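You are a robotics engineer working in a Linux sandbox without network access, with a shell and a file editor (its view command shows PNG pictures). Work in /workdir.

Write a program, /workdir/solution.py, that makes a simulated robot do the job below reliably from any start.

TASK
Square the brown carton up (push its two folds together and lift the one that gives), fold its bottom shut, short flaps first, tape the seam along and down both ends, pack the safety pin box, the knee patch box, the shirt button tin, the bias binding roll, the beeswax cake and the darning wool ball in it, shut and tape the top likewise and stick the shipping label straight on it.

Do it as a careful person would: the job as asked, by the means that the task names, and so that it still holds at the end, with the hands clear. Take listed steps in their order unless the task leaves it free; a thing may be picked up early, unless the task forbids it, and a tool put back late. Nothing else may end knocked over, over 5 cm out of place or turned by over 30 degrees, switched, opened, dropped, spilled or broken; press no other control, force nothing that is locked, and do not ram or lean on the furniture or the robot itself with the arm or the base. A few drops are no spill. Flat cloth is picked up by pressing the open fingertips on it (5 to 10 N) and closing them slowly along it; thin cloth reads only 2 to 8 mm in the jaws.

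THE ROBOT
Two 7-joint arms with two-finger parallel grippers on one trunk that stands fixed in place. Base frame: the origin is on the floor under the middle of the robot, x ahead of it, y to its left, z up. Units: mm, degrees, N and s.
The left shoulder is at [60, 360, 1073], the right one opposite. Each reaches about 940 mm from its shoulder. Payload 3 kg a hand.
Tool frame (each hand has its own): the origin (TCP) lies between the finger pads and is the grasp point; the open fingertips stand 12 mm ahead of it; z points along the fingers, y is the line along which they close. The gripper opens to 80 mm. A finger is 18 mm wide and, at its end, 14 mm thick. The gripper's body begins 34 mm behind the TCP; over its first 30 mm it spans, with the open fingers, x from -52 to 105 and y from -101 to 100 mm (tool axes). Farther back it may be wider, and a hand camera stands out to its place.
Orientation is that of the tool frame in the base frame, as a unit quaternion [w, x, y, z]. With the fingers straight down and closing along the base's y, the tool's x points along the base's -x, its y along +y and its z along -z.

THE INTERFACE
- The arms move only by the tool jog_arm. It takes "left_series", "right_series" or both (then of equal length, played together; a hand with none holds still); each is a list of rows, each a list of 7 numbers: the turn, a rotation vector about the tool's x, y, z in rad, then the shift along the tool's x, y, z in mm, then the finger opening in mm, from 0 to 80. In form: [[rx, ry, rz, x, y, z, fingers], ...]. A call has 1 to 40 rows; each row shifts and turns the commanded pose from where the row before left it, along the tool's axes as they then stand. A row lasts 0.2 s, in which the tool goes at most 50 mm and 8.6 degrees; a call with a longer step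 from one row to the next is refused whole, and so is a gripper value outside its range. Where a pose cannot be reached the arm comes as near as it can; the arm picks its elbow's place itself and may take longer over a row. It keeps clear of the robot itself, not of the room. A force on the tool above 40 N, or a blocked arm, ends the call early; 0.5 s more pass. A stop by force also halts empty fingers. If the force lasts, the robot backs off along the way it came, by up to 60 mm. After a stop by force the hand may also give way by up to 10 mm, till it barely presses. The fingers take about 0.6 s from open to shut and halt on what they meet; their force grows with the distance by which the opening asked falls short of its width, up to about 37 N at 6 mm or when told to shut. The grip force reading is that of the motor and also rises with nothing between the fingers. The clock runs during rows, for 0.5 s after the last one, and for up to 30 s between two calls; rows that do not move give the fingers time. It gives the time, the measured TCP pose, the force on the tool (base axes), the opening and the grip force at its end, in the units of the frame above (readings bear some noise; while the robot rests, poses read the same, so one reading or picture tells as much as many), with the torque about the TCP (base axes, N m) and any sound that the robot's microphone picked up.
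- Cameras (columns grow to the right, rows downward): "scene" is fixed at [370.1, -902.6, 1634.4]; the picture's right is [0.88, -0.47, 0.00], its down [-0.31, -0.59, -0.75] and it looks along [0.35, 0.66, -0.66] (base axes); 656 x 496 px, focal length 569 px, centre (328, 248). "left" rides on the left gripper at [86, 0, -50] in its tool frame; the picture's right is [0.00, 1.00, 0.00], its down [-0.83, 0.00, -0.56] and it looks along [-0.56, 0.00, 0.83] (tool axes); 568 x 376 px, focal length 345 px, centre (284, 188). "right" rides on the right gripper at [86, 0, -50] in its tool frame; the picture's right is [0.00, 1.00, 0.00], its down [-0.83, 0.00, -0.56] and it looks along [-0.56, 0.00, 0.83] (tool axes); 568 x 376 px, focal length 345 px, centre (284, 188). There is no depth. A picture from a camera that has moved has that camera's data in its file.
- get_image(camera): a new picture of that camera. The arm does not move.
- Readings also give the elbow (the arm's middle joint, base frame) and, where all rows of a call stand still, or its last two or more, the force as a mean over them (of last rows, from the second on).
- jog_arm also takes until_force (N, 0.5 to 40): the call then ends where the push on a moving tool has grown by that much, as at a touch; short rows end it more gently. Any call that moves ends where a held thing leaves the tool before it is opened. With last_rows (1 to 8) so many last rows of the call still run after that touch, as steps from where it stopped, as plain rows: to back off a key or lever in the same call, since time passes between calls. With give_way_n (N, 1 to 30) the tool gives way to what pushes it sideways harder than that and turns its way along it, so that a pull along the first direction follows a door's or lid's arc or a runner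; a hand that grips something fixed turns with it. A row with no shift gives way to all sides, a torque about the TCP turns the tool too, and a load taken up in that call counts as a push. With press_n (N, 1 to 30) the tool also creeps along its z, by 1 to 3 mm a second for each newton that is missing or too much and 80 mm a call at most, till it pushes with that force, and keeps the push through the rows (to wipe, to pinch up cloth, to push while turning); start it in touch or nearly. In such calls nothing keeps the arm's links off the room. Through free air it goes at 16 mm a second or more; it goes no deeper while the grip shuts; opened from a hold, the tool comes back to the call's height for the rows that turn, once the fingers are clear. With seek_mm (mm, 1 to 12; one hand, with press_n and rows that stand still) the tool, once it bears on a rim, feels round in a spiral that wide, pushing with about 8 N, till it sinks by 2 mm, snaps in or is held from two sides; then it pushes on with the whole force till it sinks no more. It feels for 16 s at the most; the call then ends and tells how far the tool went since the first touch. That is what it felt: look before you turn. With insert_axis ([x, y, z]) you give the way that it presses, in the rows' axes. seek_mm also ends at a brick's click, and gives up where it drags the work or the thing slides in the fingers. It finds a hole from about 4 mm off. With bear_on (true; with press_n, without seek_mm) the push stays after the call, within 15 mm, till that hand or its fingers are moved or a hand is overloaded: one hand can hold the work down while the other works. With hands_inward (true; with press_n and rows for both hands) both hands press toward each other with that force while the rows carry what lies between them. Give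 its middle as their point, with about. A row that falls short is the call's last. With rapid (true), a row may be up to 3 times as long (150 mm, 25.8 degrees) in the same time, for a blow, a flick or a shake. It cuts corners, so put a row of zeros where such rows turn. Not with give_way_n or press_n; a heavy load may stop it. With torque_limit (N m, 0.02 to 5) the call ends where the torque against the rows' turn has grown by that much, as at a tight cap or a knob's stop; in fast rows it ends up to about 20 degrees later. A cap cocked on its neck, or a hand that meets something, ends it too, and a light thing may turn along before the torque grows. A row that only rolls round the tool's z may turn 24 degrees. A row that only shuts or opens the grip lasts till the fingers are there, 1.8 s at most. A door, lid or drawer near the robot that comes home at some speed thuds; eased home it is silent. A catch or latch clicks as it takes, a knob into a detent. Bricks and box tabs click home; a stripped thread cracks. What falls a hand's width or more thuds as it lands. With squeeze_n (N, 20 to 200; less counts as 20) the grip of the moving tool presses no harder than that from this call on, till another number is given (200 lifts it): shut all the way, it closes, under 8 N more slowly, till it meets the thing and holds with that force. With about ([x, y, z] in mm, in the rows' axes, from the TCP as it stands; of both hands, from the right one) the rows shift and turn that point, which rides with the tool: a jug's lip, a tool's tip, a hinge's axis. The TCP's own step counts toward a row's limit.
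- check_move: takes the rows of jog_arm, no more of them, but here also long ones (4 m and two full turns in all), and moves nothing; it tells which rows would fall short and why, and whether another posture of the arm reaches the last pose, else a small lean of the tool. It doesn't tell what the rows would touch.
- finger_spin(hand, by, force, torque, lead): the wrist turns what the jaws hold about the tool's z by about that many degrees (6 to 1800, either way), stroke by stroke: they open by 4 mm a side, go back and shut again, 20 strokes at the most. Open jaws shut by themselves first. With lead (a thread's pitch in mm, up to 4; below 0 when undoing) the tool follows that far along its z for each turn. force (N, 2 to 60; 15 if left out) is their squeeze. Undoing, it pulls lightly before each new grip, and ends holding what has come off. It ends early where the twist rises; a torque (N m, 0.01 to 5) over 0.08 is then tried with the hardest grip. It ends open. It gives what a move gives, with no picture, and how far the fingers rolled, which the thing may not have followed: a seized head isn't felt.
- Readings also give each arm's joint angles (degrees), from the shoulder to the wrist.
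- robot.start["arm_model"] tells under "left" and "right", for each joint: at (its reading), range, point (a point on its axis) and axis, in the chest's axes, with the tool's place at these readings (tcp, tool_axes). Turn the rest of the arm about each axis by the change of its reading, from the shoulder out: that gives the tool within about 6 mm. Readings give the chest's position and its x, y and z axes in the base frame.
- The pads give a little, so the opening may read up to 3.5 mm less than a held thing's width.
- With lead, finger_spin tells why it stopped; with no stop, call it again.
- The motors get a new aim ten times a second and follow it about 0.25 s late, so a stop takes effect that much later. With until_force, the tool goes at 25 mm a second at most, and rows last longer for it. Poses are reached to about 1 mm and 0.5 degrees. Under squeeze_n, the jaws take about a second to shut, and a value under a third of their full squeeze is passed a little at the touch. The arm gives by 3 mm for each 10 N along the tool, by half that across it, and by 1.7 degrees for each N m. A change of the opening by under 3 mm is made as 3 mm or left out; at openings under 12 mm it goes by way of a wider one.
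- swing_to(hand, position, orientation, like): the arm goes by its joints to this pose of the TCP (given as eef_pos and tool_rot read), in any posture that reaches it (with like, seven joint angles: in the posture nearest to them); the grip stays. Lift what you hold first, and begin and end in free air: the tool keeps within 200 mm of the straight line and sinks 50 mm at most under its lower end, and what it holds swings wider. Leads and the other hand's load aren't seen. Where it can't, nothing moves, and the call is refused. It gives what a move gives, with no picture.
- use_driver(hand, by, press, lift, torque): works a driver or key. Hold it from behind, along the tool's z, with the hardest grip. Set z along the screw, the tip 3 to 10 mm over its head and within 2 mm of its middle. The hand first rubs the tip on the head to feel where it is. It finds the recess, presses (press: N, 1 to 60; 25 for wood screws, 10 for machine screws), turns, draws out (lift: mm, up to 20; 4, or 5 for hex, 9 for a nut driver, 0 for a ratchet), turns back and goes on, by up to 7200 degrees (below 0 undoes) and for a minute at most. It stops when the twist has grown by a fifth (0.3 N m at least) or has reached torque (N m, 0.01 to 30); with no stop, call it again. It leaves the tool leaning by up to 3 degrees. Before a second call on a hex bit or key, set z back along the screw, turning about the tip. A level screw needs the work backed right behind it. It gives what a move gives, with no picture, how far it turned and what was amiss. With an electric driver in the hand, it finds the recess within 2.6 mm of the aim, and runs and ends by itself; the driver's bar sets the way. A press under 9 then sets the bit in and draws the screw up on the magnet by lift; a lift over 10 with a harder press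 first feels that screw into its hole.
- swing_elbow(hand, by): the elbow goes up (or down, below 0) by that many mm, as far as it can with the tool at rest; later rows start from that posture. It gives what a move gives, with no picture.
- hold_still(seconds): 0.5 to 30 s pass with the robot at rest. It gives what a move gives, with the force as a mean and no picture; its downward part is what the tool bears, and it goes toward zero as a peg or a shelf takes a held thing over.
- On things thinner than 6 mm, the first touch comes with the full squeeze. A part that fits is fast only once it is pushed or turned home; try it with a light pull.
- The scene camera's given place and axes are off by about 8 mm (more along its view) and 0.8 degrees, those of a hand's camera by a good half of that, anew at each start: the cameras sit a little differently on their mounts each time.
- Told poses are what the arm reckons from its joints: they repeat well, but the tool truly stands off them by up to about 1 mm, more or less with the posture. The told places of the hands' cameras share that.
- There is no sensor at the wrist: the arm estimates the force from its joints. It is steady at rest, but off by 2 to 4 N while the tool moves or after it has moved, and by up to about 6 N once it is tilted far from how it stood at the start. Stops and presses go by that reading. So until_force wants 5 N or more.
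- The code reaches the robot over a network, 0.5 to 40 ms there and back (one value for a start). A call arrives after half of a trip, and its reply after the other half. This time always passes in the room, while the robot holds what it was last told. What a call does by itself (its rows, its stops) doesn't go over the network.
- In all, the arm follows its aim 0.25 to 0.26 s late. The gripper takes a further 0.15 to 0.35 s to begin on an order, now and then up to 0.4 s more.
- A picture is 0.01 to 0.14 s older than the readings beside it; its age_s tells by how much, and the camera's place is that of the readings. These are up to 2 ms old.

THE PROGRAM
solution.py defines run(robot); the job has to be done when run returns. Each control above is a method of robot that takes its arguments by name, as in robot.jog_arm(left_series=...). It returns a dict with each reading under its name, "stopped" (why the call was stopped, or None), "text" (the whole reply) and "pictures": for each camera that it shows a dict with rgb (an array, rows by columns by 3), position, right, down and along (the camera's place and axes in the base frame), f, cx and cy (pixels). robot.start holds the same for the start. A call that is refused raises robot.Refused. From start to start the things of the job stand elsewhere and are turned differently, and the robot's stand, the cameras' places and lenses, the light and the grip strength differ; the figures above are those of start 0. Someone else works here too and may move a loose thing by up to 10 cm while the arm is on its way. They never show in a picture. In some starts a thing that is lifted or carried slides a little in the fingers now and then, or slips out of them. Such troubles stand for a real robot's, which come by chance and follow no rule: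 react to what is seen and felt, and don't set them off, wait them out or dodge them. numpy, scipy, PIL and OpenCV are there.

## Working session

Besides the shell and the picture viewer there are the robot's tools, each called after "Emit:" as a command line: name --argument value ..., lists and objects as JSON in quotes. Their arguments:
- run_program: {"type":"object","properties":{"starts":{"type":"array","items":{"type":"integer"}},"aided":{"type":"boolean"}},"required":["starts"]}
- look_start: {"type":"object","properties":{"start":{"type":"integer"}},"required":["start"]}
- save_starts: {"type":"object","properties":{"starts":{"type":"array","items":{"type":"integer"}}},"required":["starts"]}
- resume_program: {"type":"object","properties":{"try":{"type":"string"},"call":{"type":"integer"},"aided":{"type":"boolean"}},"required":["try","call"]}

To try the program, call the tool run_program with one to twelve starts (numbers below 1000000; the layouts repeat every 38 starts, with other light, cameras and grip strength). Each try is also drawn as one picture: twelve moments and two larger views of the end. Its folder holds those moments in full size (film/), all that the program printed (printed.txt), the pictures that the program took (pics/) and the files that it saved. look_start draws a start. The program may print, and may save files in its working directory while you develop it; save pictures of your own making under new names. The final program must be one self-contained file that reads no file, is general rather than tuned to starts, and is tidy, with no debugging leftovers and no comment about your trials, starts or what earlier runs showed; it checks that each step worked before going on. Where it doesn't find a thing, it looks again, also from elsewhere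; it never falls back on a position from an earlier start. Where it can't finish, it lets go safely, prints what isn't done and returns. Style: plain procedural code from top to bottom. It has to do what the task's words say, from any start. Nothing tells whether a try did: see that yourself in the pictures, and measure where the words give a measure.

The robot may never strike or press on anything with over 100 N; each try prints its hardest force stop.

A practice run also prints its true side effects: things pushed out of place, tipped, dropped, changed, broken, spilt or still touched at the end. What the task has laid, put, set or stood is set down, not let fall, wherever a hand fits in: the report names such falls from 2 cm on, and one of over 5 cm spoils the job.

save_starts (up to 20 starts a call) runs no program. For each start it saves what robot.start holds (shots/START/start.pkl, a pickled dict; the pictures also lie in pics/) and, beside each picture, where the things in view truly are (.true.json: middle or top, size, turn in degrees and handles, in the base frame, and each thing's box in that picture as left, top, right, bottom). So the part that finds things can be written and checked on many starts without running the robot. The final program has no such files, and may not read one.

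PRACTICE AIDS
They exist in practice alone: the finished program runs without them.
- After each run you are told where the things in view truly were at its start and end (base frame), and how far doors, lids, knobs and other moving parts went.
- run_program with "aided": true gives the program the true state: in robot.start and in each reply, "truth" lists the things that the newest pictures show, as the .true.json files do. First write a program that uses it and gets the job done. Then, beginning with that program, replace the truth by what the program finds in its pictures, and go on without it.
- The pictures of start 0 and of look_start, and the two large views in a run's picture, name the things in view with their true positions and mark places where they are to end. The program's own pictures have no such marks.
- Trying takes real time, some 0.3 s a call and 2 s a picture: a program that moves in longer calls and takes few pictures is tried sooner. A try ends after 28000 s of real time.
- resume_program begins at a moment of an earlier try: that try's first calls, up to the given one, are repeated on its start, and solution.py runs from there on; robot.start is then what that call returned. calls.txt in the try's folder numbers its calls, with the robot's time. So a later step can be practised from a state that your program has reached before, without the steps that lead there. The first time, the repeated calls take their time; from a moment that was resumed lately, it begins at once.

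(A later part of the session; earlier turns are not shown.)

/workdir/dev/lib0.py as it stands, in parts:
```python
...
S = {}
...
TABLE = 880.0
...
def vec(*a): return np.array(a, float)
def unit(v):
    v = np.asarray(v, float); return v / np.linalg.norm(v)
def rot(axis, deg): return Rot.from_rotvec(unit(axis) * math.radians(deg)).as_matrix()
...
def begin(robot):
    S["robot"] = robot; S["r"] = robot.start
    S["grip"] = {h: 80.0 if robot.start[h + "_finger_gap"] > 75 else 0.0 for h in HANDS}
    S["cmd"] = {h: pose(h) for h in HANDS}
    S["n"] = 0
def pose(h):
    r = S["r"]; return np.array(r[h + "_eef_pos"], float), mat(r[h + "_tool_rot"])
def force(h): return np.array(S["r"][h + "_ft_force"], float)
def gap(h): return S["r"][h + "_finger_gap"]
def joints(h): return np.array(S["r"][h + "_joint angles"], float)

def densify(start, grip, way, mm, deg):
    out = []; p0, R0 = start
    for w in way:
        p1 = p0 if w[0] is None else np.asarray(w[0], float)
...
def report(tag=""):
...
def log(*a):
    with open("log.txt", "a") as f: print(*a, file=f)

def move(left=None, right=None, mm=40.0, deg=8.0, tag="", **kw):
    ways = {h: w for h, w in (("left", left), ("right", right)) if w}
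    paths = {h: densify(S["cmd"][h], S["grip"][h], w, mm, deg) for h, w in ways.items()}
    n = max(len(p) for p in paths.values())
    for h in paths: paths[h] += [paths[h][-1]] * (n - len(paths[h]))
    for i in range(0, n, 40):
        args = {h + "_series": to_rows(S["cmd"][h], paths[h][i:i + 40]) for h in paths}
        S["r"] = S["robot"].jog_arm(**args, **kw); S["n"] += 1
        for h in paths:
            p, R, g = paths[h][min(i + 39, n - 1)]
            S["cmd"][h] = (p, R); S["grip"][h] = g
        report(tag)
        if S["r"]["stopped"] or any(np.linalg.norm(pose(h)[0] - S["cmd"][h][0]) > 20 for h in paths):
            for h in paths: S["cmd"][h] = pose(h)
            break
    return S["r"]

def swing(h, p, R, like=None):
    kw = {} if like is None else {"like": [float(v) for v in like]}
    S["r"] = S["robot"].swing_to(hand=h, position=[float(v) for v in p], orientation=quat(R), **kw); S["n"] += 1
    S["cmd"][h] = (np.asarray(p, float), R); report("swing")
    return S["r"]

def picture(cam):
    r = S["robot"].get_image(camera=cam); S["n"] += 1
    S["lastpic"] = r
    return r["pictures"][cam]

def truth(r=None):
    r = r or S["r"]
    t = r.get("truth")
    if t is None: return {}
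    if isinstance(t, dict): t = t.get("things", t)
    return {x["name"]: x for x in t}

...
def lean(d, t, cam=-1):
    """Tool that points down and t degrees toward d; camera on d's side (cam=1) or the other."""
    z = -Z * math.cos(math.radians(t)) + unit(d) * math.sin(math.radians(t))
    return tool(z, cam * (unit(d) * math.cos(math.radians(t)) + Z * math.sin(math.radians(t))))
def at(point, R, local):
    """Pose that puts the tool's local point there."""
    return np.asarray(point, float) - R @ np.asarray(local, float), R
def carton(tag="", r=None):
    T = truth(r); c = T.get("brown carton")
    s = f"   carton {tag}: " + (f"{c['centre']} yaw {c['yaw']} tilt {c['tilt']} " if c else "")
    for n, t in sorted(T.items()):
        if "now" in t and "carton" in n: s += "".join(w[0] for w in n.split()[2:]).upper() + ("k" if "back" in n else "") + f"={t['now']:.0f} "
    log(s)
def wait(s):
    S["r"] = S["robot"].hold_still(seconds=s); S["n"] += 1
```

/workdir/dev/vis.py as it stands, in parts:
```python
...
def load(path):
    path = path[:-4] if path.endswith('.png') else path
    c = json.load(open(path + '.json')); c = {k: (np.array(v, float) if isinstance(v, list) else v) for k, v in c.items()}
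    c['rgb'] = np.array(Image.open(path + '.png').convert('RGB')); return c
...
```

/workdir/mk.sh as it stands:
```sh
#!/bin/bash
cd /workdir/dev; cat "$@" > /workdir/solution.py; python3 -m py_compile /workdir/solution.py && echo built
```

Emit:
run_program --starts '[8]' --aided true

```text
start 8: the program ran to its end; ended at 12 s after 12 calls; force stops 0; side effects: kit box is still touched; kit box back is still touched; kit box left is still touched; picture: runs/008_start8/film.png
truly, at the start (base frame, mm): brown carton middle [655.0, 56.0, 882.0], turned -54.0 degrees; safety pin box middle [681.0, 374.0, 896.0], turned -27.0 degrees; brown carton inside top [623.0, 33.0, 958.0], turned -54.0 degrees; knee patch box middle [760.0, 327.0, 898.0], turned -35.0 degrees; shirt button tin middle [839.0, 280.0, 897.0], turned -27.0 degrees; bias binding roll middle [728.0, 453.0, 899.0], turned -35.0 degrees; beeswax cake middle [807.0, 406.0, 896.0], turned -27.0 degrees; darning wool ball middle [886.0, 359.0, 901.0], turned -35.0 degrees; shipping label middle [669.0, -505.0, 955.0], turned -89.0 degrees; brown carton back bottom flap middle [675.0, -115.0, 891.0], turned to 0.0 degrees (shut 90.0, open 0.0); brown carton front bottom flap middle [587.0, 7.0, 882.0], turned to 0.0 degrees (shut 90.0, open 0.0); brown carton left bottom flap middle [570.0, 37.0, 888.0], turned to 0.0 degrees (shut 90.0, open 0.0); brown carton back wall middle [743.0, -65.0, 891.0], turned to 178.0 degrees (shut 90.0, open 0.0); brown carton left wall middle [635.0, 84.0, 888.0], turned to 2.0 degrees (shut 90.0, open 0.0); teal tape gun middle [729.0, -338.0, 909.0], turned 7.0 degrees; brown carton back top flap middle [811.0, -16.0, 891.0], turned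 to 0.0 degrees (shut 90.0, open 0.0)
truly, at the end (base frame, mm): brown carton middle [656.0, 54.0, 882.0], turned -54.0 degrees; safety pin box middle [681.0, 374.0, 896.0], turned -27.0 degrees; knee patch box middle [760.0, 327.0, 898.0], turned -35.0 degrees; shirt button tin middle [839.0, 280.0, 897.0], turned -27.0 degrees; bias binding roll middle [728.0, 453.0, 899.0], turned -35.0 degrees; beeswax cake middle [807.0, 406.0, 896.0], turned -27.0 degrees; darning wool ball middle [886.0, 359.0, 901.0], turned -35.0 degrees; shipping label middle [669.0, -505.0, 955.0], turned -89.0 degrees; brown carton right wall middle [763.0, -96.0, 891.0], turned to 6.8 degrees (shut 90.0, open 0.0); brown carton left wall middle [635.0, 83.0, 894.0], turned to 6.8 degrees (shut 90.0, open 0.0); brown carton right bottom flap middle [698.0, -142.0, 891.0], turned to -0.0 degrees (shut 90.0, open 0.0); brown carton left top flap middle [700.0, 130.0, 894.0], turned to 0.0 degrees (shut 90.0, open 0.0); brown carton left bottom flap middle [570.0, 37.0, 894.0], turned to 0.0 degrees (shut 90.0, open 0.0); brown carton right top flap middle [828.0, -50.0, 891.0], turned to -0.0 degrees (shut 90.0, open 0.0); brown carton back wall middle [743.0, -67.0, 903.0], turned to 173.2 degrees (shut 90.0, open 0.0); brown carton back bottom flap middle [674.0, -116.0, 903.0], turned to 0.0 degrees (shut 90.0, open 0.0)
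truly, parts that move: brown carton back bottom flap turns from 90 (shut) to 0 (open) degrees: 0 at the start, 0 to 0 on the way, 0 at the end; brown carton front bottom flap turns from 90 (shut) to 0 (open) degrees: 0 at the start, 0 to 0 on the way, 0 at the end; brown carton left bottom flap turns from 90 (shut) to 0 (open) degrees: 0 at the start, 0 to 0 on the way, 0 at the end; brown carton back wall turns from 90 (shut) to 0 (open) degrees: 178 at the start, 173.2 to 178 on the way, 173.2 at the end; brown carton left wall turns from 90 (shut) to 0 (open) degrees: 2 at the start, 2 to 6.8 on the way, 6.8 at the end; brown carton back top flap turns from 90 (shut) to 0 (open) degrees: 0 at the start, 0 to 0 on the way, 0 at the end; brown carton left top flap turns from 90 (shut) to 0 (open) degrees: 0 at the start, 0 to 0 on the way, 0 at the end; brown carton right wall turns from 90 (shut) to 0 (open) degrees: 2 at the start, 2 to 6.8 on the way, 6.8 at the end
```

```bash
cd /workdir; cat $(ls -d runs/* | tail -1)/log.txt | cut -c1-200 | sed 's/[A-Z]*F[k]*=-*0 //g'
```

```text
===== out/in
[1]  t=4 |l 575,166,930.4 e=0.4/0.3 F=-0.3,1.6,-0.1 g=40.0 |r 820,-173,932.5 e=0.8/0.2 F=0.1,-0.5,-2.6 g=40.0
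[5]  t=5 |l 578,161,893.5 e=0.6/0.3 F=0.0,0.7,-0.2 g=40.0 |r 817,-169,893.3 e=1.0/0.3 F=0.8,0.6,-0.8 g=40.0
[6]  t=7 |l 585,153,893.4 e=2.1/0.4 F=-4.8,7.6,1.9 g=40.0 |r 812,-162,893.7 e=3.8/0.3 F=5.7,-5.8,-2.6 g=40.0
   carton : [655.0, 56.0, 882.0] yaw -54.0 tilt 0 BWk=178 LW=2 RW=2 
[7]  t=8 |l 584,153,893.4 e=1.9/0.5 F=-4.5,7.1,1.1 g=40.0 |r 812,-162,904.0 e=3.9/0.2 F=4.7,-3.8,-2.7 g=40.0
   carton : [655.0, 56.0, 885.0] yaw -54.0 tilt 2 BWk=178 LW=2 RW=2 
[8]  t=9 |l 585,153,893.4 e=3.6/0.5 F=-6.9,9.4,2.3 g=40.0 |r 811,-163,904.6 e=6.0/0.3 F=6.6,-5.7,-2.2 g=40.0
   carton : [655.0, 56.0, 885.0] yaw -54.0 tilt 2 BWk=178 LW=2 RW=2 
[9]  t=10 |l 585,152,893.5 e=5.0/0.8 F=-10.2,13.0,3.3 g=40.0 |r 812,-163,904.8 e=8.4/0.3 F=9.2,-9.1,-2.0 g=40.0
   carton : [655.0, 55.0, 885.0] yaw -54.0 tilt 2 BWk=178 LW=2 RW=2 
[10]  t=11 |l 586,152,893.3 e=6.1/0.9 F=-14.5,16.9,4.6 g=40.0 |r 811,-164,905.6 e=10.8/0.6 F=11.6,-12.7,-0.5 g=40.0
   carton : [656.0, 55.0, 882.0] yaw -54.0 tilt 0 BWk=173 LW=7 RW=7 
[11]  t=12 |l 586,152,893.4 e=7.6/1.0 F=-16.3,19.8,3.5 g=40.0 |r 811,-164,905.8 e=13.0/0.8 F=13.5,-15.7,-0.2 g=40.0
   carton : [656.0, 54.0, 882.0] yaw -54.0 tilt 0 BWk=173 LW=7 RW=7 
```

```bash
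cd /workdir/dev && cat > e6.py <<'EOF'
def run(robot):
    begin(robot)
    c = vec(655, 56, TABLE); u = rot(Z, -54) @ X; w = np.cross(Z, u)
    tip = vec(-9, 0, 12); g = 40
    RL, RR = lean(u, 8), lean(-u, -6)
    L = lambda s, z, R=RL: (*at(c + u * s + Z * z, R, tip), g)
    Rr = lambda s, z, R=RR: (*at(c + u * s + Z * z, R, tip), g)
    move(left=[L(-125, 40)], right=[Rr(275, 40)])
    picture("scene"); picture("left"); picture("right")
    move(left=[L(-120, 2.8)], right=[Rr(270, .5)], mm=20)
    move(left=[L(-107.5, 2.8)], right=[Rr(257.5, .5)], mm=3); carton()
    move(right=[Rr(257.5, 10.5)], mm=3); carton()
    move(left=[L(-101, 2.8)], right=[Rr(250, 10.5)], mm=2); carton()
    def arc(a, d, R=RR): return Rr(111 + 150 * math.cos(math.radians(a)) - d, 150 * math.sin(math.radians(a)) - 6, R)
    move(left=[L(-108, 2.8)], right=[arc(10, 6), arc(15, 3)], mm=4); carton()
    move(left=[L(-110, 2.8)], right=[arc(20, 1), arc(25, 0), arc(30, 0)], mm=8); carton()
    move(right=[arc(35, 0), arc(40, 0), arc(45, 0)], mm=8); carton()
    picture("scene")
    move(right=[arc(45, -20), arc(45, -50)], mm=8); carton("released"); wait(3); carton("3 s")
    picture("scene"); picture("left"); picture("right")
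EOF
/workdir/mk.sh lib0.py e6.py; cat > /workdir/lg.sh <<'EOF'
#!/bin/bash
cd /workdir; d=$(ls -d runs/* | sort -V | tail -${1:-1} | head -1); echo $d $(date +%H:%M); cut -c1-${2:-260} $d/log.txt; tail -5 $d/printed.txt
EOF
chmod +x /workdir/lg.sh
```

```text
built
```

Emit:
run_program --starts '[8]' --aided true

```text
start 8: the program ran to its end; ended at 20 s after 17 calls; force stops 0; side effects: none; picture: runs/009_start8/film.png
truly, at the start (base frame, mm): brown carton middle [655.0, 56.0, 882.0], turned -54.0 degrees; safety pin box middle [681.0, 374.0, 896.0], turned -27.0 degrees; brown carton inside top [623.0, 33.0, 958.0], turned -54.0 degrees; knee patch box middle [760.0, 327.0, 898.0], turned -35.0 degrees; shirt button tin middle [839.0, 280.0, 897.0], turned -27.0 degrees; bias binding roll middle [728.0, 453.0, 899.0], turned -35.0 degrees; beeswax cake middle [807.0, 406.0, 896.0], turned -27.0 degrees; darning wool ball middle [886.0, 359.0, 901.0], turned -35.0 degrees; shipping label middle [669.0, -505.0, 955.0], turned -89.0 degrees; brown carton back bottom flap middle [675.0, -115.0, 891.0], turned to 0.0 degrees (shut 90.0, open 0.0); brown carton front bottom flap middle [587.0, 7.0, 882.0], turned to 0.0 degrees (shut 90.0, open 0.0); brown carton left bottom flap middle [570.0, 37.0, 888.0], turned to 0.0 degrees (shut 90.0, open 0.0); brown carton back wall middle [743.0, -65.0, 891.0], turned to 178.0 degrees (shut 90.0, open 0.0); brown carton left wall middle [635.0, 84.0, 888.0], turned to 2.0 degrees (shut 90.0, open 0.0); teal tape gun middle [729.0, -338.0, 909.0], turned 7.0 degrees; brown carton back top flap middle [811.0, -16.0, 891.0], turned to 0.0 degrees (shut 90.0, open 0.0)
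truly, at the end (base frame, mm): brown carton middle [655.0, 54.0, 882.0], turned -54.0 degrees; safety pin box middle [681.0, 374.0, 896.0], turned -27.0 degrees; brown carton inside top [623.0, 31.0, 959.0], turned -54.0 degrees; knee patch box middle [760.0, 327.0, 898.0], turned -35.0 degrees; shirt button tin middle [839.0, 280.0, 897.0], turned -27.0 degrees; bias binding roll middle [728.0, 453.0, 899.0], turned -35.0 degrees; beeswax cake middle [807.0, 406.0, 896.0], turned -27.0 degrees; darning wool ball middle [886.0, 359.0, 901.0], turned -35.0 degrees; shipping label middle [669.0, -505.0, 955.0], turned -89.0 degrees; brown carton left wall middle [634.0, 84.0, 897.0], turned to 9.0 degrees (shut 90.0, open 0.0); brown carton left top flap middle [699.0, 131.0, 897.0], turned to -0.0 degrees (shut 90.0, open 0.0); brown carton left bottom flap middle [569.0, 37.0, 897.0], turned to -0.0 degrees (shut 90.0, open 0.0); brown carton right wall middle [764.0, -95.0, 894.0], turned to 9.0 degrees (shut 90.0, open 0.0); brown carton front top flap middle [723.0, 104.0, 882.0], turned to 0.0 degrees (shut 90.0, open 0.0); brown carton front bottom flap middle [587.0, 5.0, 882.0], turned to -0.0 degrees (shut 90.0, open 0.0); brown carton back wall middle [742.0, -66.0, 909.0], turned to 171.0 degrees (shut 90.0, open 0.0)
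truly, parts that move: brown carton back bottom flap turns from 90 (shut) to 0 (open) degrees: 0 at the start, 0 to 0 on the way, 0 at the end; brown carton front bottom flap turns from 90 (shut) to 0 (open) degrees: 0 at the start, 0 to 0 on the way, -0 at the end; brown carton left bottom flap turns from 90 (shut) to 0 (open) degrees: 0 at the start, 0 to 0 on the way, -0 at the end; brown carton back wall turns from 90 (shut) to 0 (open) degrees: 178 at the start, 135.5 to 178 on the way, 171 at the end; brown carton left wall turns from 90 (shut) to 0 (open) degrees: 2 at the start, 2 to 44.5 on the way, 9 at the end; brown carton back top flap turns from 90 (shut) to 0 (open) degrees: 0 at the start, 0 to 0 on the way, 0 at the end; brown carton left top flap turns from 90 (shut) to 0 (open) degrees: 0 at the start, 0 to 0 on the way, -0 at the end; brown carton right wall turns from 90 (shut) to 0 (open) degrees: 2 at the start, 2 to 44.5 on the way, 9 at the end
```

```bash
/workdir/lg.sh | sed 's/[A-Z]*F[k]*=-*0 //g'
```

```text
runs/009_start8 18:45
[1]  t=4 |l 574,165,930.6 e=1.0/0.2 F=-0.7,1.3,0.6 g=40.0 |r 821,-173,933.9 e=1.2/0.4 F=-0.5,-0.9,-2.2 g=40.0
[5]  t=5 |l 578,161,893.7 e=0.9/0.3 F=-0.8,0.5,-1.0 g=40.0 |r 817,-169,894.3 e=1.4/0.2 F=0.9,0.9,-1.6 g=40.0
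[6]  t=6 |l 585,153,893.4 e=1.9/0.5 F=-5.1,6.8,0.5 g=40.0 |r 812,-162,893.9 e=4.0/0.3 F=5.5,-6.2,-2.6 g=40.0
   carton : [655.0, 56.0, 882.0] yaw -54.0 tilt 0 BWk=178 LW=2 RW=2 
[7]  t=8 |l 585,153,893.4 e=1.6/0.5 F=-4.9,6.3,0.4 g=40.0 |r 812,-162,904.1 e=4.2/0.3 F=4.1,-5.0,-2.5 g=40.0
   carton : [655.0, 56.0, 885.0] yaw -54.0 tilt 2 BWk=178 LW=2 RW=2 
[8]  t=9 |l 586,152,893.3 e=7.0/0.9 F=-14.8,18.9,4.8 g=40.0 |r 811,-164,905.4 e=11.9/0.7 F=13.0,-15.5,0.2 g=40.0
   carton : [655.0, 55.0, 882.0] yaw -54.0 tilt 0 BWk=173 LW=7 RW=7 
[9]  t=11 |l 584,154,893.4 e=2.4/0.7 F=-5.6,7.6,1.3 g=40.0 |r 810,-159,927.2 e=4.6/0.4 F=3.9,-5.2,-1.1 g=40.0
   carton : [654.0, 57.0, 886.0] yaw -54.0 tilt 2 BWk=170 LW=10 RW=10 
[10]  t=13 |l 583,155,893.4 e=2.1/0.5 F=-5.9,6.9,1.1 g=40.0 |r 802,-148,962.7 e=3.7/0.4 F=2.6,-5.0,-2.2 g=40.0
   carton : [653.0, 57.0, 885.0] yaw -54.0 tilt 2 BWk=156 LW=24 RW=24 
[11]  t=14 |l 583,155,893.5 e=1.5/0.5 F=-4.5,5.4,0.4 g=40.0 |r 787,-129,994.7 e=3.3/0.3 F=2.4,-3.9,-0.5 g=40.0
   carton : [654.0, 56.0, 882.0] yaw -54.0 tilt 0 BWk=136 LW=44 RW=44 
[13]  t=16 |l 584,153,893.5 e=0.6/0.3 F=-1.2,1.0,-0.6 g=40.0 |r 816,-167,993.1 e=0.5/0.3 F=-1.2,-0.2,-2.3 g=40.0
   carton released: [655.0, 54.0, 882.0] yaw -54.0 tilt 0 BWk=171 LW=9 RW=9 
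   carton 3 s: [655.0, 54.0, 882.0] yaw -54.0 tilt 0 BWk=171 LW=9 RW=9 
```

```bash
cd /workdir/dev && cat > e7.py <<'EOF'
def run(robot):
    begin(robot)
    c = vec(655, 56, TABLE); u = rot(Z, -54) @ X; w = np.cross(Z, u)
    tip = vec(-9, 0, 12); g = 40
    RL, RR = lean(u, 8), lean(-u, -6)
    L = lambda s, z, R=RL: (*at(c + u * s + Z * z, R, tip), g)
    Rr = lambda s, z, R=RR: (*at(c + u * s + Z * z, R, tip), g)
    move(left=[L(-125, 40)], right=[Rr(275, 40)])
    picture("scene"); picture("left"); picture("right")
    move(left=[L(-120, 2.8)], right=[Rr(270, .5)], mm=20)
    move(left=[L(-107.5, 2.8)], right=[Rr(257.5, .5)], mm=3)
    move(right=[Rr(257.5, 10.5)], mm=3)
    move(left=[L(-101, 2.8)], right=[Rr(250, 10.5)], mm=2); carton()
    def arc(a, d, R=RR): return Rr(111 + 150 * math.cos(math.radians(a)) - d, 150 * math.sin(math.radians(a)) - 6, R)
    move(left=[L(-108, 2.8)], right=[arc(10, 6), arc(15, 3)], mm=4)
    move(left=[L(-110, 2.8)], right=[arc(20, 1), arc(25, 0), arc(30, 0)], mm=8); carton()
    move(left=[L(-111, 9, lean(u, 28))], right=[arc(35, 0), arc(40, 0), arc(45, 0)], mm=8); carton()
    move(right=[arc(a, 0) for a in range(50, 81, 5)], mm=8); carton()
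    R2 = lean(-u, -15)
    def cup(a, dz): return (*at(c + u * (113 + 150 * math.cos(math.radians(a))) + Z * (7 + 150 * math.sin(math.radians(a)) + dz), R2, vec(-10.5, 0, -34)), g)
    move(right=[cup(80, 12)], mm=5); carton()
    for dz in (8, 5, 2, 0):
        move(right=[cup(80, dz)], mm=2); carton()
        if force("right")[2] > 6: break
    picture("scene")
    move(left=[L(-200, 30, lean(u, 28)), L(-260, 130, lean(u, 28))]); carton()
    move(right=[cup(a, dz) for a in range(85, 101, 5)], mm=8); carton()
    move(right=[cup(a, dz) for a in range(105, 126, 5)], mm=8); carton()
    picture("scene"); picture("left")
    move(right=[cup(a, dz + 5) for a in range(120, 99, -5)], mm=8); carton()
    move(right=[cup(a, dz + 10) for a in range(95, 59, -5)], mm=8); carton()
    move(right=[cup(60, 100)]); carton("released"); wait(5); carton("5 s")
    picture("scene"); picture("left"); picture("right")
EOF
/workdir/mk.sh lib0.py e7.py
```

```text
built
```

Emit:
run_program --starts '[8]' --aided true

```text
start 8: the program ran to its end; ended at 43 s after 30 calls; force stops 0; side effects: none; picture: runs/010_start8/film.png
truly, at the start (base frame, mm): brown carton middle [655.0, 56.0, 882.0], turned -54.0 degrees; safety pin box middle [681.0, 374.0, 896.0], turned -27.0 degrees; brown carton inside top [623.0, 33.0, 958.0], turned -54.0 degrees; knee patch box middle [760.0, 327.0, 898.0], turned -35.0 degrees; shirt button tin middle [839.0, 280.0, 897.0], turned -27.0 degrees; bias binding roll middle [728.0, 453.0, 899.0], turned -35.0 degrees; beeswax cake middle [807.0, 406.0, 896.0], turned -27.0 degrees; darning wool ball middle [886.0, 359.0, 901.0], turned -35.0 degrees; shipping label middle [669.0, -505.0, 955.0], turned -89.0 degrees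; brown carton back bottom flap middle [675.0, -115.0, 891.0], turned to 0.0 degrees (shut 90.0, open 0.0); brown carton front bottom flap middle [587.0, 7.0, 882.0], turned to 0.0 degrees (shut 90.0, open 0.0); brown carton left bottom flap middle [570.0, 37.0, 888.0], turned to 0.0 degrees (shut 90.0, open 0.0); brown carton back wall middle [743.0, -65.0, 891.0], turned to 178.0 degrees (shut 90.0, open 0.0); brown carton left wall middle [635.0, 84.0, 888.0], turned to 2.0 degrees (shut 90.0, open 0.0); teal tape gun middle [729.0, -338.0, 909.0], turned 7.0 degrees; brown carton back top flap middle [811.0, -16.0, 891.0], turned to 0.0 degrees (shut 90.0, open 0.0)
truly, at the end (base frame, mm): brown carton middle [618.0, 110.0, 882.0], turned -54.0 degrees; brown carton inside top [585.0, 87.0, 958.0], turned -54.0 degrees; shirt button tin middle [839.0, 280.0, 897.0], turned -27.0 degrees; shipping label middle [669.0, -505.0, 955.0], turned -89.0 degrees; brown carton left wall middle [590.0, 148.0, 923.0], turned to 30.4 degrees (shut 90.0, open 0.0); brown carton back wall middle [693.0, 5.0, 962.0], turned to 149.6 degrees (shut 90.0, open 0.0); brown carton right wall middle [720.0, -32.0, 920.0], turned to 30.4 degrees (shut 90.0, open 0.0); brown carton left bottom flap middle [526.0, 101.0, 923.0], turned to 0.0 degrees (shut 90.0, open 0.0); brown carton left top flap middle [655.0, 194.0, 923.0], turned to -0.0 degrees (shut 90.0, open 0.0); brown carton back bottom flap middle [625.0, -44.0, 962.0], turned to 0.0 degrees (shut 90.0, open 0.0); brown carton back top flap middle [761.0, 54.0, 962.0], turned to 0.0 degrees (shut 90.0, open 0.0); brown carton right bottom flap middle [656.0, -79.0, 920.0], turned to -0.0 degrees (shut 90.0, open 0.0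); brown carton right top flap middle [785.0, 15.0, 920.0], turned to -0.0 degrees (shut 90.0, open 0.0); brown carton front bottom flap middle [550.0, 61.0, 882.0], turned to 0.0 degrees (shut 90.0, open 0.0); brown carton front top flap middle [685.0, 159.0, 882.0], turned to 0.1 degrees (shut 90.0, open 0.0); teal tape gun middle [729.0, -338.0, 909.0], turned 7.0 degrees
truly, parts that move: brown carton back bottom flap turns from 90 (shut) to 0 (open) degrees: 0 at the start, 0 to 0 on the way, 0 at the end; brown carton front bottom flap turns from 90 (shut) to 0 (open) degrees: 0 at the start, 0 to 0 on the way, 0 at the end; brown carton left bottom flap turns from 90 (shut) to 0 (open) degrees: 0 at the start, 0 to 0 on the way, 0 at the end; brown carton back wall turns from 90 (shut) to 0 (open) degrees: 178 at the start, 97.9 to 178 on the way, 149.6 at the end; brown carton left wall turns from 90 (shut) to 0 (open) degrees: 2 at the start, 2 to 82.1 on the way, 30.4 at the end; brown carton back top flap turns from 90 (shut) to 0 (open) degrees: 0 at the start, 0 to 0 on the way, 0 at the end; brown carton left top flap turns from 90 (shut) to 0 (open) degrees: 0 at the start, 0 to 0 on the way, -0 at the end; brown carton right wall turns from 90 (shut) to 0 (open) degrees: 2 at the start, 2 to 82.1 on the way, 30.4 at the end
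```

```bash
/workdir/lg.sh | sed 's/[A-Z]*F[k]*=-*0 //g' | tail -n +7
```

```text
   carton : [656.0, 55.0, 882.0] yaw -55.0 tilt 0 BWk=173 LW=7 RW=7 
[9]  t=11 |l 584,154,893.4 e=2.8/0.5 F=-5.5,7.9,1.9 g=40.0 |r 809,-159,927.0 e=4.3/0.2 F=2.7,-5.2,-1.2 g=40.0
[10]  t=13 |l 583,155,893.4 e=2.1/0.5 F=-5.2,7.3,2.0 g=40.0 |r 802,-148,962.8 e=3.0/0.2 F=2.4,-5.1,-1.7 g=40.0
   carton : [654.0, 57.0, 884.0] yaw -54.0 tilt 1 BWk=154 LW=26 RW=26 
[11]  t=15 |l 582,157,895.0 e=0.7/0.1 F=-1.0,5.9,-0.4 g=40.0 |r 788,-128,994.6 e=2.8/0.2 F=2.1,-4.0,-0.8 g=40.0
   carton : [654.0, 57.0, 884.0] yaw -54.0 tilt 1 BWk=134 LW=46 RW=46 
[12]  t=18 |l 582,157,895.7 e=0.4/0.3 F=-0.3,4.8,0.2 g=40.0 |r 740,-62,1035.9 e=1.8/0.2 F=1.1,-2.2,-0.3 g=40.0
   carton : [657.0, 54.0, 882.0] yaw -54.0 tilt 0 BWk=98 LW=82 RW=82 
[13]  t=20 |l 582,156,895.7 e=0.8/0.2 F=1.3,3.1,0.8 g=40.0 |r 747,-71,1018.0 e=1.7/0.4 F=0.0,-1.6,0.1 g=40.0
   carton : [657.0, 54.0, 882.0] yaw -54.0 tilt 0 BWk=101 LW=79 RW=79 
[14]  t=20 |l 582,156,895.9 e=0.7/0.2 F=1.1,3.3,0.9 g=40.0 |r 747,-72,1014.1 e=1.6/0.4 F=0.2,-1.3,0.3 g=40.0
   carton : [657.0, 55.0, 882.0] yaw -54.0 tilt 0 BWk=100 LW=80 RW=80 
[15]  t=21 |l 582,156,895.8 e=0.7/0.2 F=1.0,3.4,0.9 g=40.0 |r 748,-72,1011.0 e=1.5/0.4 F=0.4,-1.3,-0.5 g=40.0
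   carton : [657.0, 55.0, 882.0] yaw -54.0 tilt 0 BWk=100 LW=80 RW=80 
[16]  t=22 |l 582,156,895.9 e=0.7/0.2 F=0.8,3.6,0.8 g=40.0 |r 748,-72,1008.1 e=1.6/0.4 F=0.4,-1.1,-0.1 g=40.0
   carton : [657.0, 55.0, 882.0] yaw -54.0 tilt 0 BWk=100 LW=80 RW=80 
[17]  t=23 |l 582,156,895.9 e=0.7/0.2 F=0.7,3.8,1.0 g=40.0 |r 747,-72,1006.4 e=1.9/0.4 F=0.1,-0.9,0.6 g=40.0
   carton : [657.0, 55.0, 882.0] yaw -54.0 tilt 0 BWk=99 LW=81 RW=81 
[19]  t=25 |l 494,277,1016.3 e=0.3/0.2 F=0.9,1.4,-0.1 g=40.0 |r 747,-72,1005.6 e=1.2/0.4 F=-1.0,1.0,-1.4 g=40.0
   carton : [618.0, 110.0, 882.0] yaw -54.0 tilt 0 BWk=150 LW=30 RW=30 
[20]  t=27 |l 494,277,1016.4 e=0.2/0.2 F=0.7,1.3,0.4 g=40.0 |r 717,-30,1005.6 e=1.1/0.2 F=-0.7,-1.3,-2.0 g=40.0
   carton : [618.0, 110.0, 882.0] yaw -54.0 tilt 0 BWk=150 LW=30 RW=30 
[21]  t=29 |l 494,277,1016.4 e=0.2/0.2 F=0.7,1.3,0.4 g=40.0 |r 681,19,980.5 e=1.0/0.2 F=-1.3,0.2,-2.1 g=40.0
   carton : [618.0, 110.0, 882.0] yaw -54.0 tilt 0 BWk=150 LW=30 RW=30 
[24]  t=32 |l 494,277,1016.4 e=0.3/0.2 F=0.7,1.5,0.4 g=40.0 |r 717,-30,1010.0 e=0.7/0.3 F=-1.2,1.4,-2.0 g=40.0
   carton : [618.0, 110.0, 882.0] yaw -54.0 tilt 0 BWk=150 LW=30 RW=30 
[25]  t=36 |l 494,277,1016.4 e=0.2/0.2 F=0.4,1.2,0.3 g=40.0 |r 776,-112,997.5 e=0.8/0.4 F=-0.7,0.3,-2.0 g=40.0
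   carton : [618.0, 110.0, 882.0] yaw -54.0 tilt 0 BWk=150 LW=30 RW=30 
[26]  t=37 |l 494,277,1016.3 e=0.3/0.2 F=0.6,1.4,0.3 g=40.0 |r 776,-112,1087.7 e=0.9/0.4 F=-0.1,-1.0,-1.3 g=40.0
   carton released: [618.0, 110.0, 882.0] yaw -54.0 tilt 0 BWk=150 LW=30 RW=30 
   carton 5 s: [618.0, 110.0, 882.0] yaw -54.0 tilt 0 BWk=150 LW=30 RW=30 
```

```bash
cd /workdir/dev && python3 - <<'EOF'
s=open('lib0.py').read()
s=s.replace('''    S["n"] = 0
''','''    S["n"] = 0
    if RESUME:
        st = pickle.load(open(f"/workdir/runs/{RESUME[0]}/states.pkl", "rb"))
        S["states"] = {k: v for k, v in st.items() if k <= RESUME[1]}
        S["n"] = RESUME[1]; S["cmd"], S["grip"], S["r"], S["mem"] = pickle.loads(st[max(S["states"])])
def keep():
    r = {k: v for k, v in S["r"].items() if k != "pictures"}
    S.setdefault("states", {})[S["n"]] = pickle.dumps((S["cmd"], S["grip"], r, S.setdefault("mem", {})))
    pickle.dump(S["states"], open("states.pkl", "wb"))
''').replace('S = {}\n','S = {}\nRESUME = None\n')
s=s.replace('''            for h in paths: S["cmd"][h] = pose(h)
            break
    return S["r"]''','''            for h in paths: S["cmd"][h] = pose(h)
            break
    keep()
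    return S["r"]''').replace('''report("swing")''','''report("swing"); keep()''').replace('''S["robot"].hold_still(seconds=s); S["n"] += 1''','''S["robot"].hold_still(seconds=s); S["n"] += 1; report("wait"); keep()''')
open('lib0.py','w').write(s)
s=open('e7.py').read()
a=s.index('    for dz in (8, 5, 2, 0)')
s=s[:a]+'''    for dz in (2, -2, -4, -6, -8, -10, -12, -15):
        move(right=[cup(80, dz)], mm=2); carton()
        if force("right")[2] > 7: break
    picture("scene")
    move(left=[L(-200, 30, lean(u, 28)), L(-260, 130, lean(u, 28))]); carton()
    move(right=[cup(a, dz) for a in range(85, 91, 5)], mm=8); carton()
    wait(5); wait(15); carton()
    move(right=[cup(a, dz) for a in range(95, 111, 5)], mm=8); carton()
    move(right=[cup(a, dz) for a in range(115, 131, 5)], mm=8); carton()
    picture("scene"); picture("left")
    move(right=[cup(a, dz) for a in range(125, 109, -5)], mm=8); carton()
    move(right=[cup(a, dz) for a in range(105, 89, -5)], mm=8); carton()
    move(right=[cup(a, dz) for a in range(85, 74, -5)], mm=8); carton()
    move(right=[cup(75, 15)], mm=2); carton()
    move(right=[cup(75, 100)]); carton("released"); wait(5); carton("5 s")
    picture("scene"); picture("left"); picture("right")
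'''
open('e7.py','w').write(s)
EOF
/workdir/mk.sh lib0.py e7.py
```

```text
built
```

Emit:
run_program --starts '[8]' --aided true

```text
start 8: the program ran to its end; ended at 65 s after 32 calls; force stops 1, the hardest at 48 N; side effects: none; picture: runs/011_start8/film.png
truly, at the start (base frame, mm): brown carton middle [655.0, 56.0, 882.0], turned -54.0 degrees; safety pin box middle [681.0, 374.0, 896.0], turned -27.0 degrees; brown carton inside top [623.0, 33.0, 958.0], turned -54.0 degrees; knee patch box middle [760.0, 327.0, 898.0], turned -35.0 degrees; shirt button tin middle [839.0, 280.0, 897.0], turned -27.0 degrees; bias binding roll middle [728.0, 453.0, 899.0], turned -35.0 degrees; beeswax cake middle [807.0, 406.0, 896.0], turned -27.0 degrees; darning wool ball middle [886.0, 359.0, 901.0], turned -35.0 degrees; shipping label middle [669.0, -505.0, 955.0], turned -89.0 degrees; brown carton back bottom flap middle [675.0, -115.0, 891.0], turned to 0.0 degrees (shut 90.0, open 0.0); brown carton front bottom flap middle [587.0, 7.0, 882.0], turned to 0.0 degrees (shut 90.0, open 0.0); brown carton left bottom flap middle [570.0, 37.0, 888.0], turned to 0.0 degrees (shut 90.0, open 0.0); brown carton back wall middle [743.0, -65.0, 891.0], turned to 178.0 degrees (shut 90.0, open 0.0); brown carton left wall middle [635.0, 84.0, 888.0], turned to 2.0 degrees (shut 90.0, open 0.0); teal tape gun middle [729.0, -338.0, 909.0], turned 7.0 degrees; brown carton back top flap middle [811.0, -16.0, 891.0], turned to 0.0 degrees (shut 90.0, open 0.0)
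truly, at the end (base frame, mm): brown carton middle [609.0, 123.0, 882.0], turned -55.0 degrees; brown carton inside top [577.0, 100.0, 958.0], turned -55.0 degrees; shirt button tin middle [839.0, 280.0, 897.0], turned -27.0 degrees; shipping label middle [669.0, -505.0, 955.0], turned -89.0 degrees; brown carton left wall middle [583.0, 160.0, 922.0], turned to 29.4 degrees (shut 90.0, open 0.0); brown carton back wall middle [684.0, 16.0, 959.0], turned to 150.6 degrees (shut 90.0, open 0.0); brown carton left bottom flap middle [517.0, 114.0, 922.0], turned to 0.0 degrees (shut 90.0, open 0.0); brown carton left top flap middle [648.0, 206.0, 922.0], turned to 0.0 degrees (shut 90.0, open 0.0); brown carton right wall middle [711.0, -21.0, 919.0], turned to 29.4 degrees (shut 90.0, open 0.0); brown carton back top flap middle [753.0, 64.0, 959.0], turned to 0.0 degrees (shut 90.0, open 0.0); brown carton back bottom flap middle [616.0, -32.0, 959.0], turned to 0.0 degrees (shut 90.0, open 0.0); brown carton right top flap middle [776.0, 25.0, 919.0], turned to -0.0 degrees (shut 90.0, open 0.0); brown carton right bottom flap middle [645.0, -67.0, 919.0], turned to -0.0 degrees (shut 90.0, open 0.0); brown carton front bottom flap middle [540.0, 74.0, 882.0], turned to 0.0 degrees (shut 90.0, open 0.0); brown carton front top flap middle [677.0, 171.0, 882.0], turned to 0.1 degrees (shut 90.0, open 0.0); teal tape gun middle [729.0, -338.0, 909.0], turned 7.0 degrees
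truly, parts that move: brown carton back bottom flap turns from 90 (shut) to 0 (open) degrees: 0 at the start, 0 to 0 on the way, 0 at the end; brown carton front bottom flap turns from 90 (shut) to 0 (open) degrees: 0 at the start, 0 to 0 on the way, 0 at the end; brown carton left bottom flap turns from 90 (shut) to 0 (open) degrees: 0 at the start, 0 to 0 on the way, 0 at the end; brown carton back wall turns from 90 (shut) to 0 (open) degrees: 178 at the start, 93.1 to 178 on the way, 150.6 at the end; brown carton left wall turns from 90 (shut) to 0 (open) degrees: 2 at the start, 2 to 86.9 on the way, 29.4 at the end; brown carton back top flap turns from 90 (shut) to 0 (open) degrees: 0 at the start, 0 to 0 on the way, 0 at the end; brown carton left top flap turns from 90 (shut) to 0 (open) degrees: 0 at the start, 0 to 0 on the way, 0 at the end; brown carton right wall turns from 90 (shut) to 0 (open) degrees: 2 at the start, 2 to 86.9 on the way, 29.4 at the end
```

```bash
/workdir/lg.sh | sed 's/[A-Z]*F[k]*=-*0 //g; s/|l .*|r/|r/' | tail -n +13
```

```text
[12]  t=18 |r 741,-62,1035.9 e=1.8/0.2 F=0.6,-2.6,-0.6 g=40.0
   carton : [658.0, 53.0, 882.0] yaw -54.0 tilt 0 BWk=98 LW=82 RW=82 
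[13]  t=20 |r 748,-73,1026.0 e=9.5/0.1 F=1.5,-3.9,11.4 g=40.0
   carton : [656.0, 55.0, 882.0] yaw -54.0 tilt 0 BWk=103 LW=77 RW=77 
[14]  t=21 |r 750,-74,1025.4 e=19.0/0.2 F=4.2,-6.7,26.4 g=40.0
   carton : [656.0, 55.0, 882.0] yaw -54.0 tilt 0 BWk=104 LW=76 RW=76 
[16]  t=24 |r 750,-75,1024.8 e=18.6/0.2 F=3.5,-7.1,26.4 g=40.0
   carton : [656.0, 55.0, 882.0] yaw -54.0 tilt 0 BWk=104 LW=76 RW=76 
[17]  t=25 |r 733,-51,1030.2 e=21.3/0.3 F=-0.2,-3.8,29.5 g=40.0
   carton : [656.0, 56.0, 882.0] yaw -54.0 tilt 0 BWk=93 LW=87 RW=87 
[18] wait t=30 |r 733,-51,1030.2 e=0.4/0.0 F=0.1,-3.0,29.6 g=40.0
[19] wait t=46 |r 733,-51,1030.1 e=0.5/0.0 F=0.9,-2.8,29.4 g=40.0
   carton : [655.0, 57.0, 882.0] yaw -54.0 tilt 0 BWk=94 LW=86 RW=86 
[20]  t=47 |r 731,-48,1027.7 e=55.8/0.6 F=-0.2,1.1,-2.1 g=40.0 <stops so far: 1, the hardest at 48 N> <stopped in row 3 (right hand): the force on the tool passed its limit at 48 N (the readings are from after 
   carton : [613.0, 115.0, 882.0] yaw -54.0 tilt 0 BWk=126 LW=54 RW=54 
[21]  t=50 |r 676,28,975.4 e=1.7/0.3 F=-0.6,-0.4,-1.5 g=40.0 <stops so far: 1, the hardest at 48 N>
   carton : [609.0, 123.0, 882.0] yaw -55.0 tilt 0 BWk=151 LW=29 RW=29 
[24]  t=53 |r 703,-10,1001.8 e=2.1/0.3 F=-0.7,0.6,-2.1 g=40.0 <stops so far: 1, the hardest at 48 N>
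   carton : [609.0, 123.0, 882.0] yaw -55.0 tilt 0 BWk=151 LW=29 RW=29 
[25]  t=55 |r 733,-51,1010.8 e=2.0/0.3 F=-1.1,0.0,-2.9 g=40.0 <stops so far: 1, the hardest at 48 N>
   carton : [609.0, 123.0, 882.0] yaw -55.0 tilt 0 BWk=151 LW=29 RW=29 
[26]  t=56 |r 756,-82,1005.6 e=1.9/0.3 F=-0.3,1.3,-1.0 g=40.0 <stops so far: 1, the hardest at 48 N>
   carton : [609.0, 123.0, 882.0] yaw -55.0 tilt 0 BWk=151 LW=29 RW=29 
[27]  t=58 |r 756,-82,1019.0 e=2.2/0.3 F=-0.5,0.7,-2.8 g=40.0 <stops so far: 1, the hardest at 48 N>
   carton : [609.0, 123.0, 882.0] yaw -55.0 tilt 0 BWk=151 LW=29 RW=29 
[28]  t=60 |r 755,-82,1103.3 e=1.6/0.3 F=-0.8,0.5,-2.9 g=40.0 <stops so far: 1, the hardest at 48 N>
   carton released: [609.0, 123.0, 882.0] yaw -55.0 tilt 0 BWk=151 LW=29 RW=29 
[29] wait t=65 |r 755,-82,1103.5 e=1.8/0.3 F=-1.4,0.5,-2.4 g=40.0 <stops so far: 1, the hardest at 48 N>
   carton 5 s: [609.0, 123.0, 882.0] yaw -55.0 tilt 0 BWk=151 LW=29 RW=29 
```

```bash
cd /workdir/dev && cat > e8.py <<'EOF'
def run(robot):
    begin(robot)
    c = vec(655, 56, TABLE); u = rot(Z, -54) @ X; w = np.cross(Z, u)
    tip = vec(-9, 0, 12); g = 40
    RL, RR = lean(u, 8), lean(-u, -6)
    L = lambda s, z, R=RL: (*at(c + u * s + Z * z, R, tip), g)
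    Rr = lambda s, z, R=RR: (*at(c + u * s + Z * z, R, tip), g)
    move(left=[L(-125, 40)], right=[Rr(275, 40)])
    picture("scene"); picture("left"); picture("right")
    move(left=[L(-120, 2.8)], right=[Rr(270, .5)], mm=20)
    move(left=[L(-107.5, 2.8)], right=[Rr(257.5, .5)], mm=3)
    move(right=[Rr(257.5, 10.5)], mm=3)
    move(left=[L(-101, 2.8)], right=[Rr(250, 10.5)], mm=2); carton()
    def arc(a, d, t=6, dz=0): return (*at(c + u * (111 + 150 * math.cos(math.radians(a)) - d) + Z * (5.5 + 150 * math.sin(math.radians(a)) + dz), lean(-u, -t), vec(-9, 0, 0.5)), g)
    move(left=[L(-108, 2.8)], right=[arc(10, 6), arc(15, 3)], mm=4)
    move(left=[L(-110, 2.8)], right=[arc(20, 1), arc(25, 0), arc(30, 0)], mm=8); carton()
    move(left=[L(-111, 9, lean(u, 28))], right=[arc(35, 0, 8), arc(40, 0, 10), arc(45, 0, 12)], mm=8); carton()
    move(right=[arc(a, -1, 12 + (a - 45) * 18 / 35) for a in range(50, 81, 5)], mm=8); carton()
    for dz in (-3, -5, -7, -9, -12, -15):
        move(right=[arc(80, -1, 30, dz)], mm=2); carton()
        if force("right")[2] > 9: break
    move(right=[arc(a, -1, 30, dz) for a in (85, 90)], left=[L(-150, 30, lean(u, 28)), L(-200, 60, lean(u, 28))], mm=8); carton()
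    picture("scene")
    c = np.array(truth()["brown carton"]["centre"]); c[2] = TABLE
    hinge = c - u * 110 - w * 42 + Z * 100
    R = lean(unit(u + w), 75)
    def fold(b, r=32):
        d = -w * math.cos(math.radians(b)) + u * math.sin(math.radians(b)); n = -u * math.cos(math.radians(b)) - w * math.sin(math.radians(b))
        return (*at(hinge + d * r + n * 9, R, vec(0, 0, 7)), 0)
    p = fold(0)[0] - u * 50
    move(left=[(p + Z * 80 - u * 30, lean(unit(u + w), 30), 0), (p, R, 0)]); carton()
    picture("scene")
    move(left=[fold(b) for b in range(0, 46, 15)], mm=10); carton()
    move(left=[fold(b) for b in range(55, 96, 10)], mm=10); carton()
    picture("scene")
    move(left=[fold(b) for b in range(100, 111, 5)], mm=10); carton()
    picture("scene")
    move(right=[arc(90, -10, 30, 5), arc(90, -30, 30, 30)], mm=3); carton("right off")
    move(left=[(fold(110)[0] - unit(u + w) * 15,), (fold(110)[0] - unit(u + w) * 120,)], mm=8); carton("left off")
    wait(5); carton()
    picture("scene"); picture("left"); picture("right")
EOF
/workdir/mk.sh lib0.py e8.py
```

```text
built
```

Emit:
run_program --starts '[8]' --aided true

```text
start 8: the program ran to its end; ended at 43 s after 30 calls; force stops 0; side effects: none; picture: runs/012_start8/film.png
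truly, at the start (base frame, mm): brown carton middle [655.0, 56.0, 882.0], turned -54.0 degrees; safety pin box middle [681.0, 374.0, 896.0], turned -27.0 degrees; brown carton inside top [623.0, 33.0, 958.0], turned -54.0 degrees; knee patch box middle [760.0, 327.0, 898.0], turned -35.0 degrees; shirt button tin middle [839.0, 280.0, 897.0], turned -27.0 degrees; bias binding roll middle [728.0, 453.0, 899.0], turned -35.0 degrees; beeswax cake middle [807.0, 406.0, 896.0], turned -27.0 degrees; darning wool ball middle [886.0, 359.0, 901.0], turned -35.0 degrees; shipping label middle [669.0, -505.0, 955.0], turned -89.0 degrees; brown carton back bottom flap middle [675.0, -115.0, 891.0], turned to 0.0 degrees (shut 90.0, open 0.0); brown carton front bottom flap middle [587.0, 7.0, 882.0], turned to 0.0 degrees (shut 90.0, open 0.0); brown carton left bottom flap middle [570.0, 37.0, 888.0], turned to 0.0 degrees (shut 90.0, open 0.0); brown carton back wall middle [743.0, -65.0, 891.0], turned to 178.0 degrees (shut 90.0, open 0.0); brown carton left wall middle [635.0, 84.0, 888.0], turned to 2.0 degrees (shut 90.0, open 0.0); teal tape gun middle [729.0, -338.0, 909.0], turned 7.0 degrees; brown carton back top flap middle [811.0, -16.0, 891.0], turned to 0.0 degrees (shut 90.0, open 0.0)
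truly, at the end (base frame, mm): brown carton middle [616.0, 109.0, 882.0], turned -54.0 degrees; safety pin box middle [681.0, 374.0, 896.0], turned -27.0 degrees; brown carton inside top [584.0, 86.0, 958.0], turned -54.0 degrees; knee patch box middle [760.0, 327.0, 898.0], turned -35.0 degrees; shirt button tin middle [839.0, 280.0, 897.0], turned -27.0 degrees; beeswax cake middle [807.0, 406.0, 896.0], turned -27.0 degrees; darning wool ball middle [886.0, 359.0, 901.0], turned -35.0 degrees; shipping label middle [669.0, -505.0, 955.0], turned -89.0 degrees; brown carton back wall middle [693.0, 4.0, 960.0], turned to 150.2 degrees (shut 90.0, open 0.0); brown carton left bottom flap middle [525.0, 100.0, 923.0], turned to 0.0 degrees (shut 90.0, open 0.0); brown carton back top flap middle [761.0, 53.0, 960.0], turned to 0.0 degrees (shut 90.0, open 0.0); brown carton back bottom flap middle [625.0, -45.0, 960.0], turned to 0.0 degrees (shut 90.0, open 0.0); brown carton left wall middle [590.0, 147.0, 923.0], turned to 29.8 degrees (shut 90.0, open 0.0); brown carton right top flap middle [784.0, 14.0, 919.0], turned to -0.0 degrees (shut 90.0, open 0.0); brown carton right bottom flap middle [655.0, -80.0, 919.0], turned to -0.0 degrees (shut 90.0, open 0.0); brown carton front bottom flap middle [548.0, 60.0, 882.0], turned to 0.0 degrees (shut 90.0, open 0.0)
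truly, parts that move: brown carton back bottom flap turns from 90 (shut) to 0 (open) degrees: 0 at the start, 0 to 0 on the way, 0 at the end; brown carton front bottom flap turns from 90 (shut) to 0 (open) degrees: 0 at the start, 0 to 0 on the way, 0 at the end; brown carton left bottom flap turns from 90 (shut) to 0 (open) degrees: 0 at the start, 0 to 0 on the way, 0 at the end; brown carton back wall turns from 90 (shut) to 0 (open) degrees: 178 at the start, 99.6 to 178 on the way, 150.2 at the end; brown carton left wall turns from 90 (shut) to 0 (open) degrees: 2 at the start, 2 to 80.4 on the way, 29.8 at the end; brown carton back top flap turns from 90 (shut) to 0 (open) degrees: 0 at the start, 0 to 0 on the way, 0 at the end; brown carton left top flap turns from 90 (shut) to 0 (open) degrees: 0 at the start, 0 to 0 on the way, 0 at the end; brown carton right wall turns from 90 (shut) to 0 (open) degrees: 2 at the start, 2 to 80.4 on the way, 29.8 at the end
```

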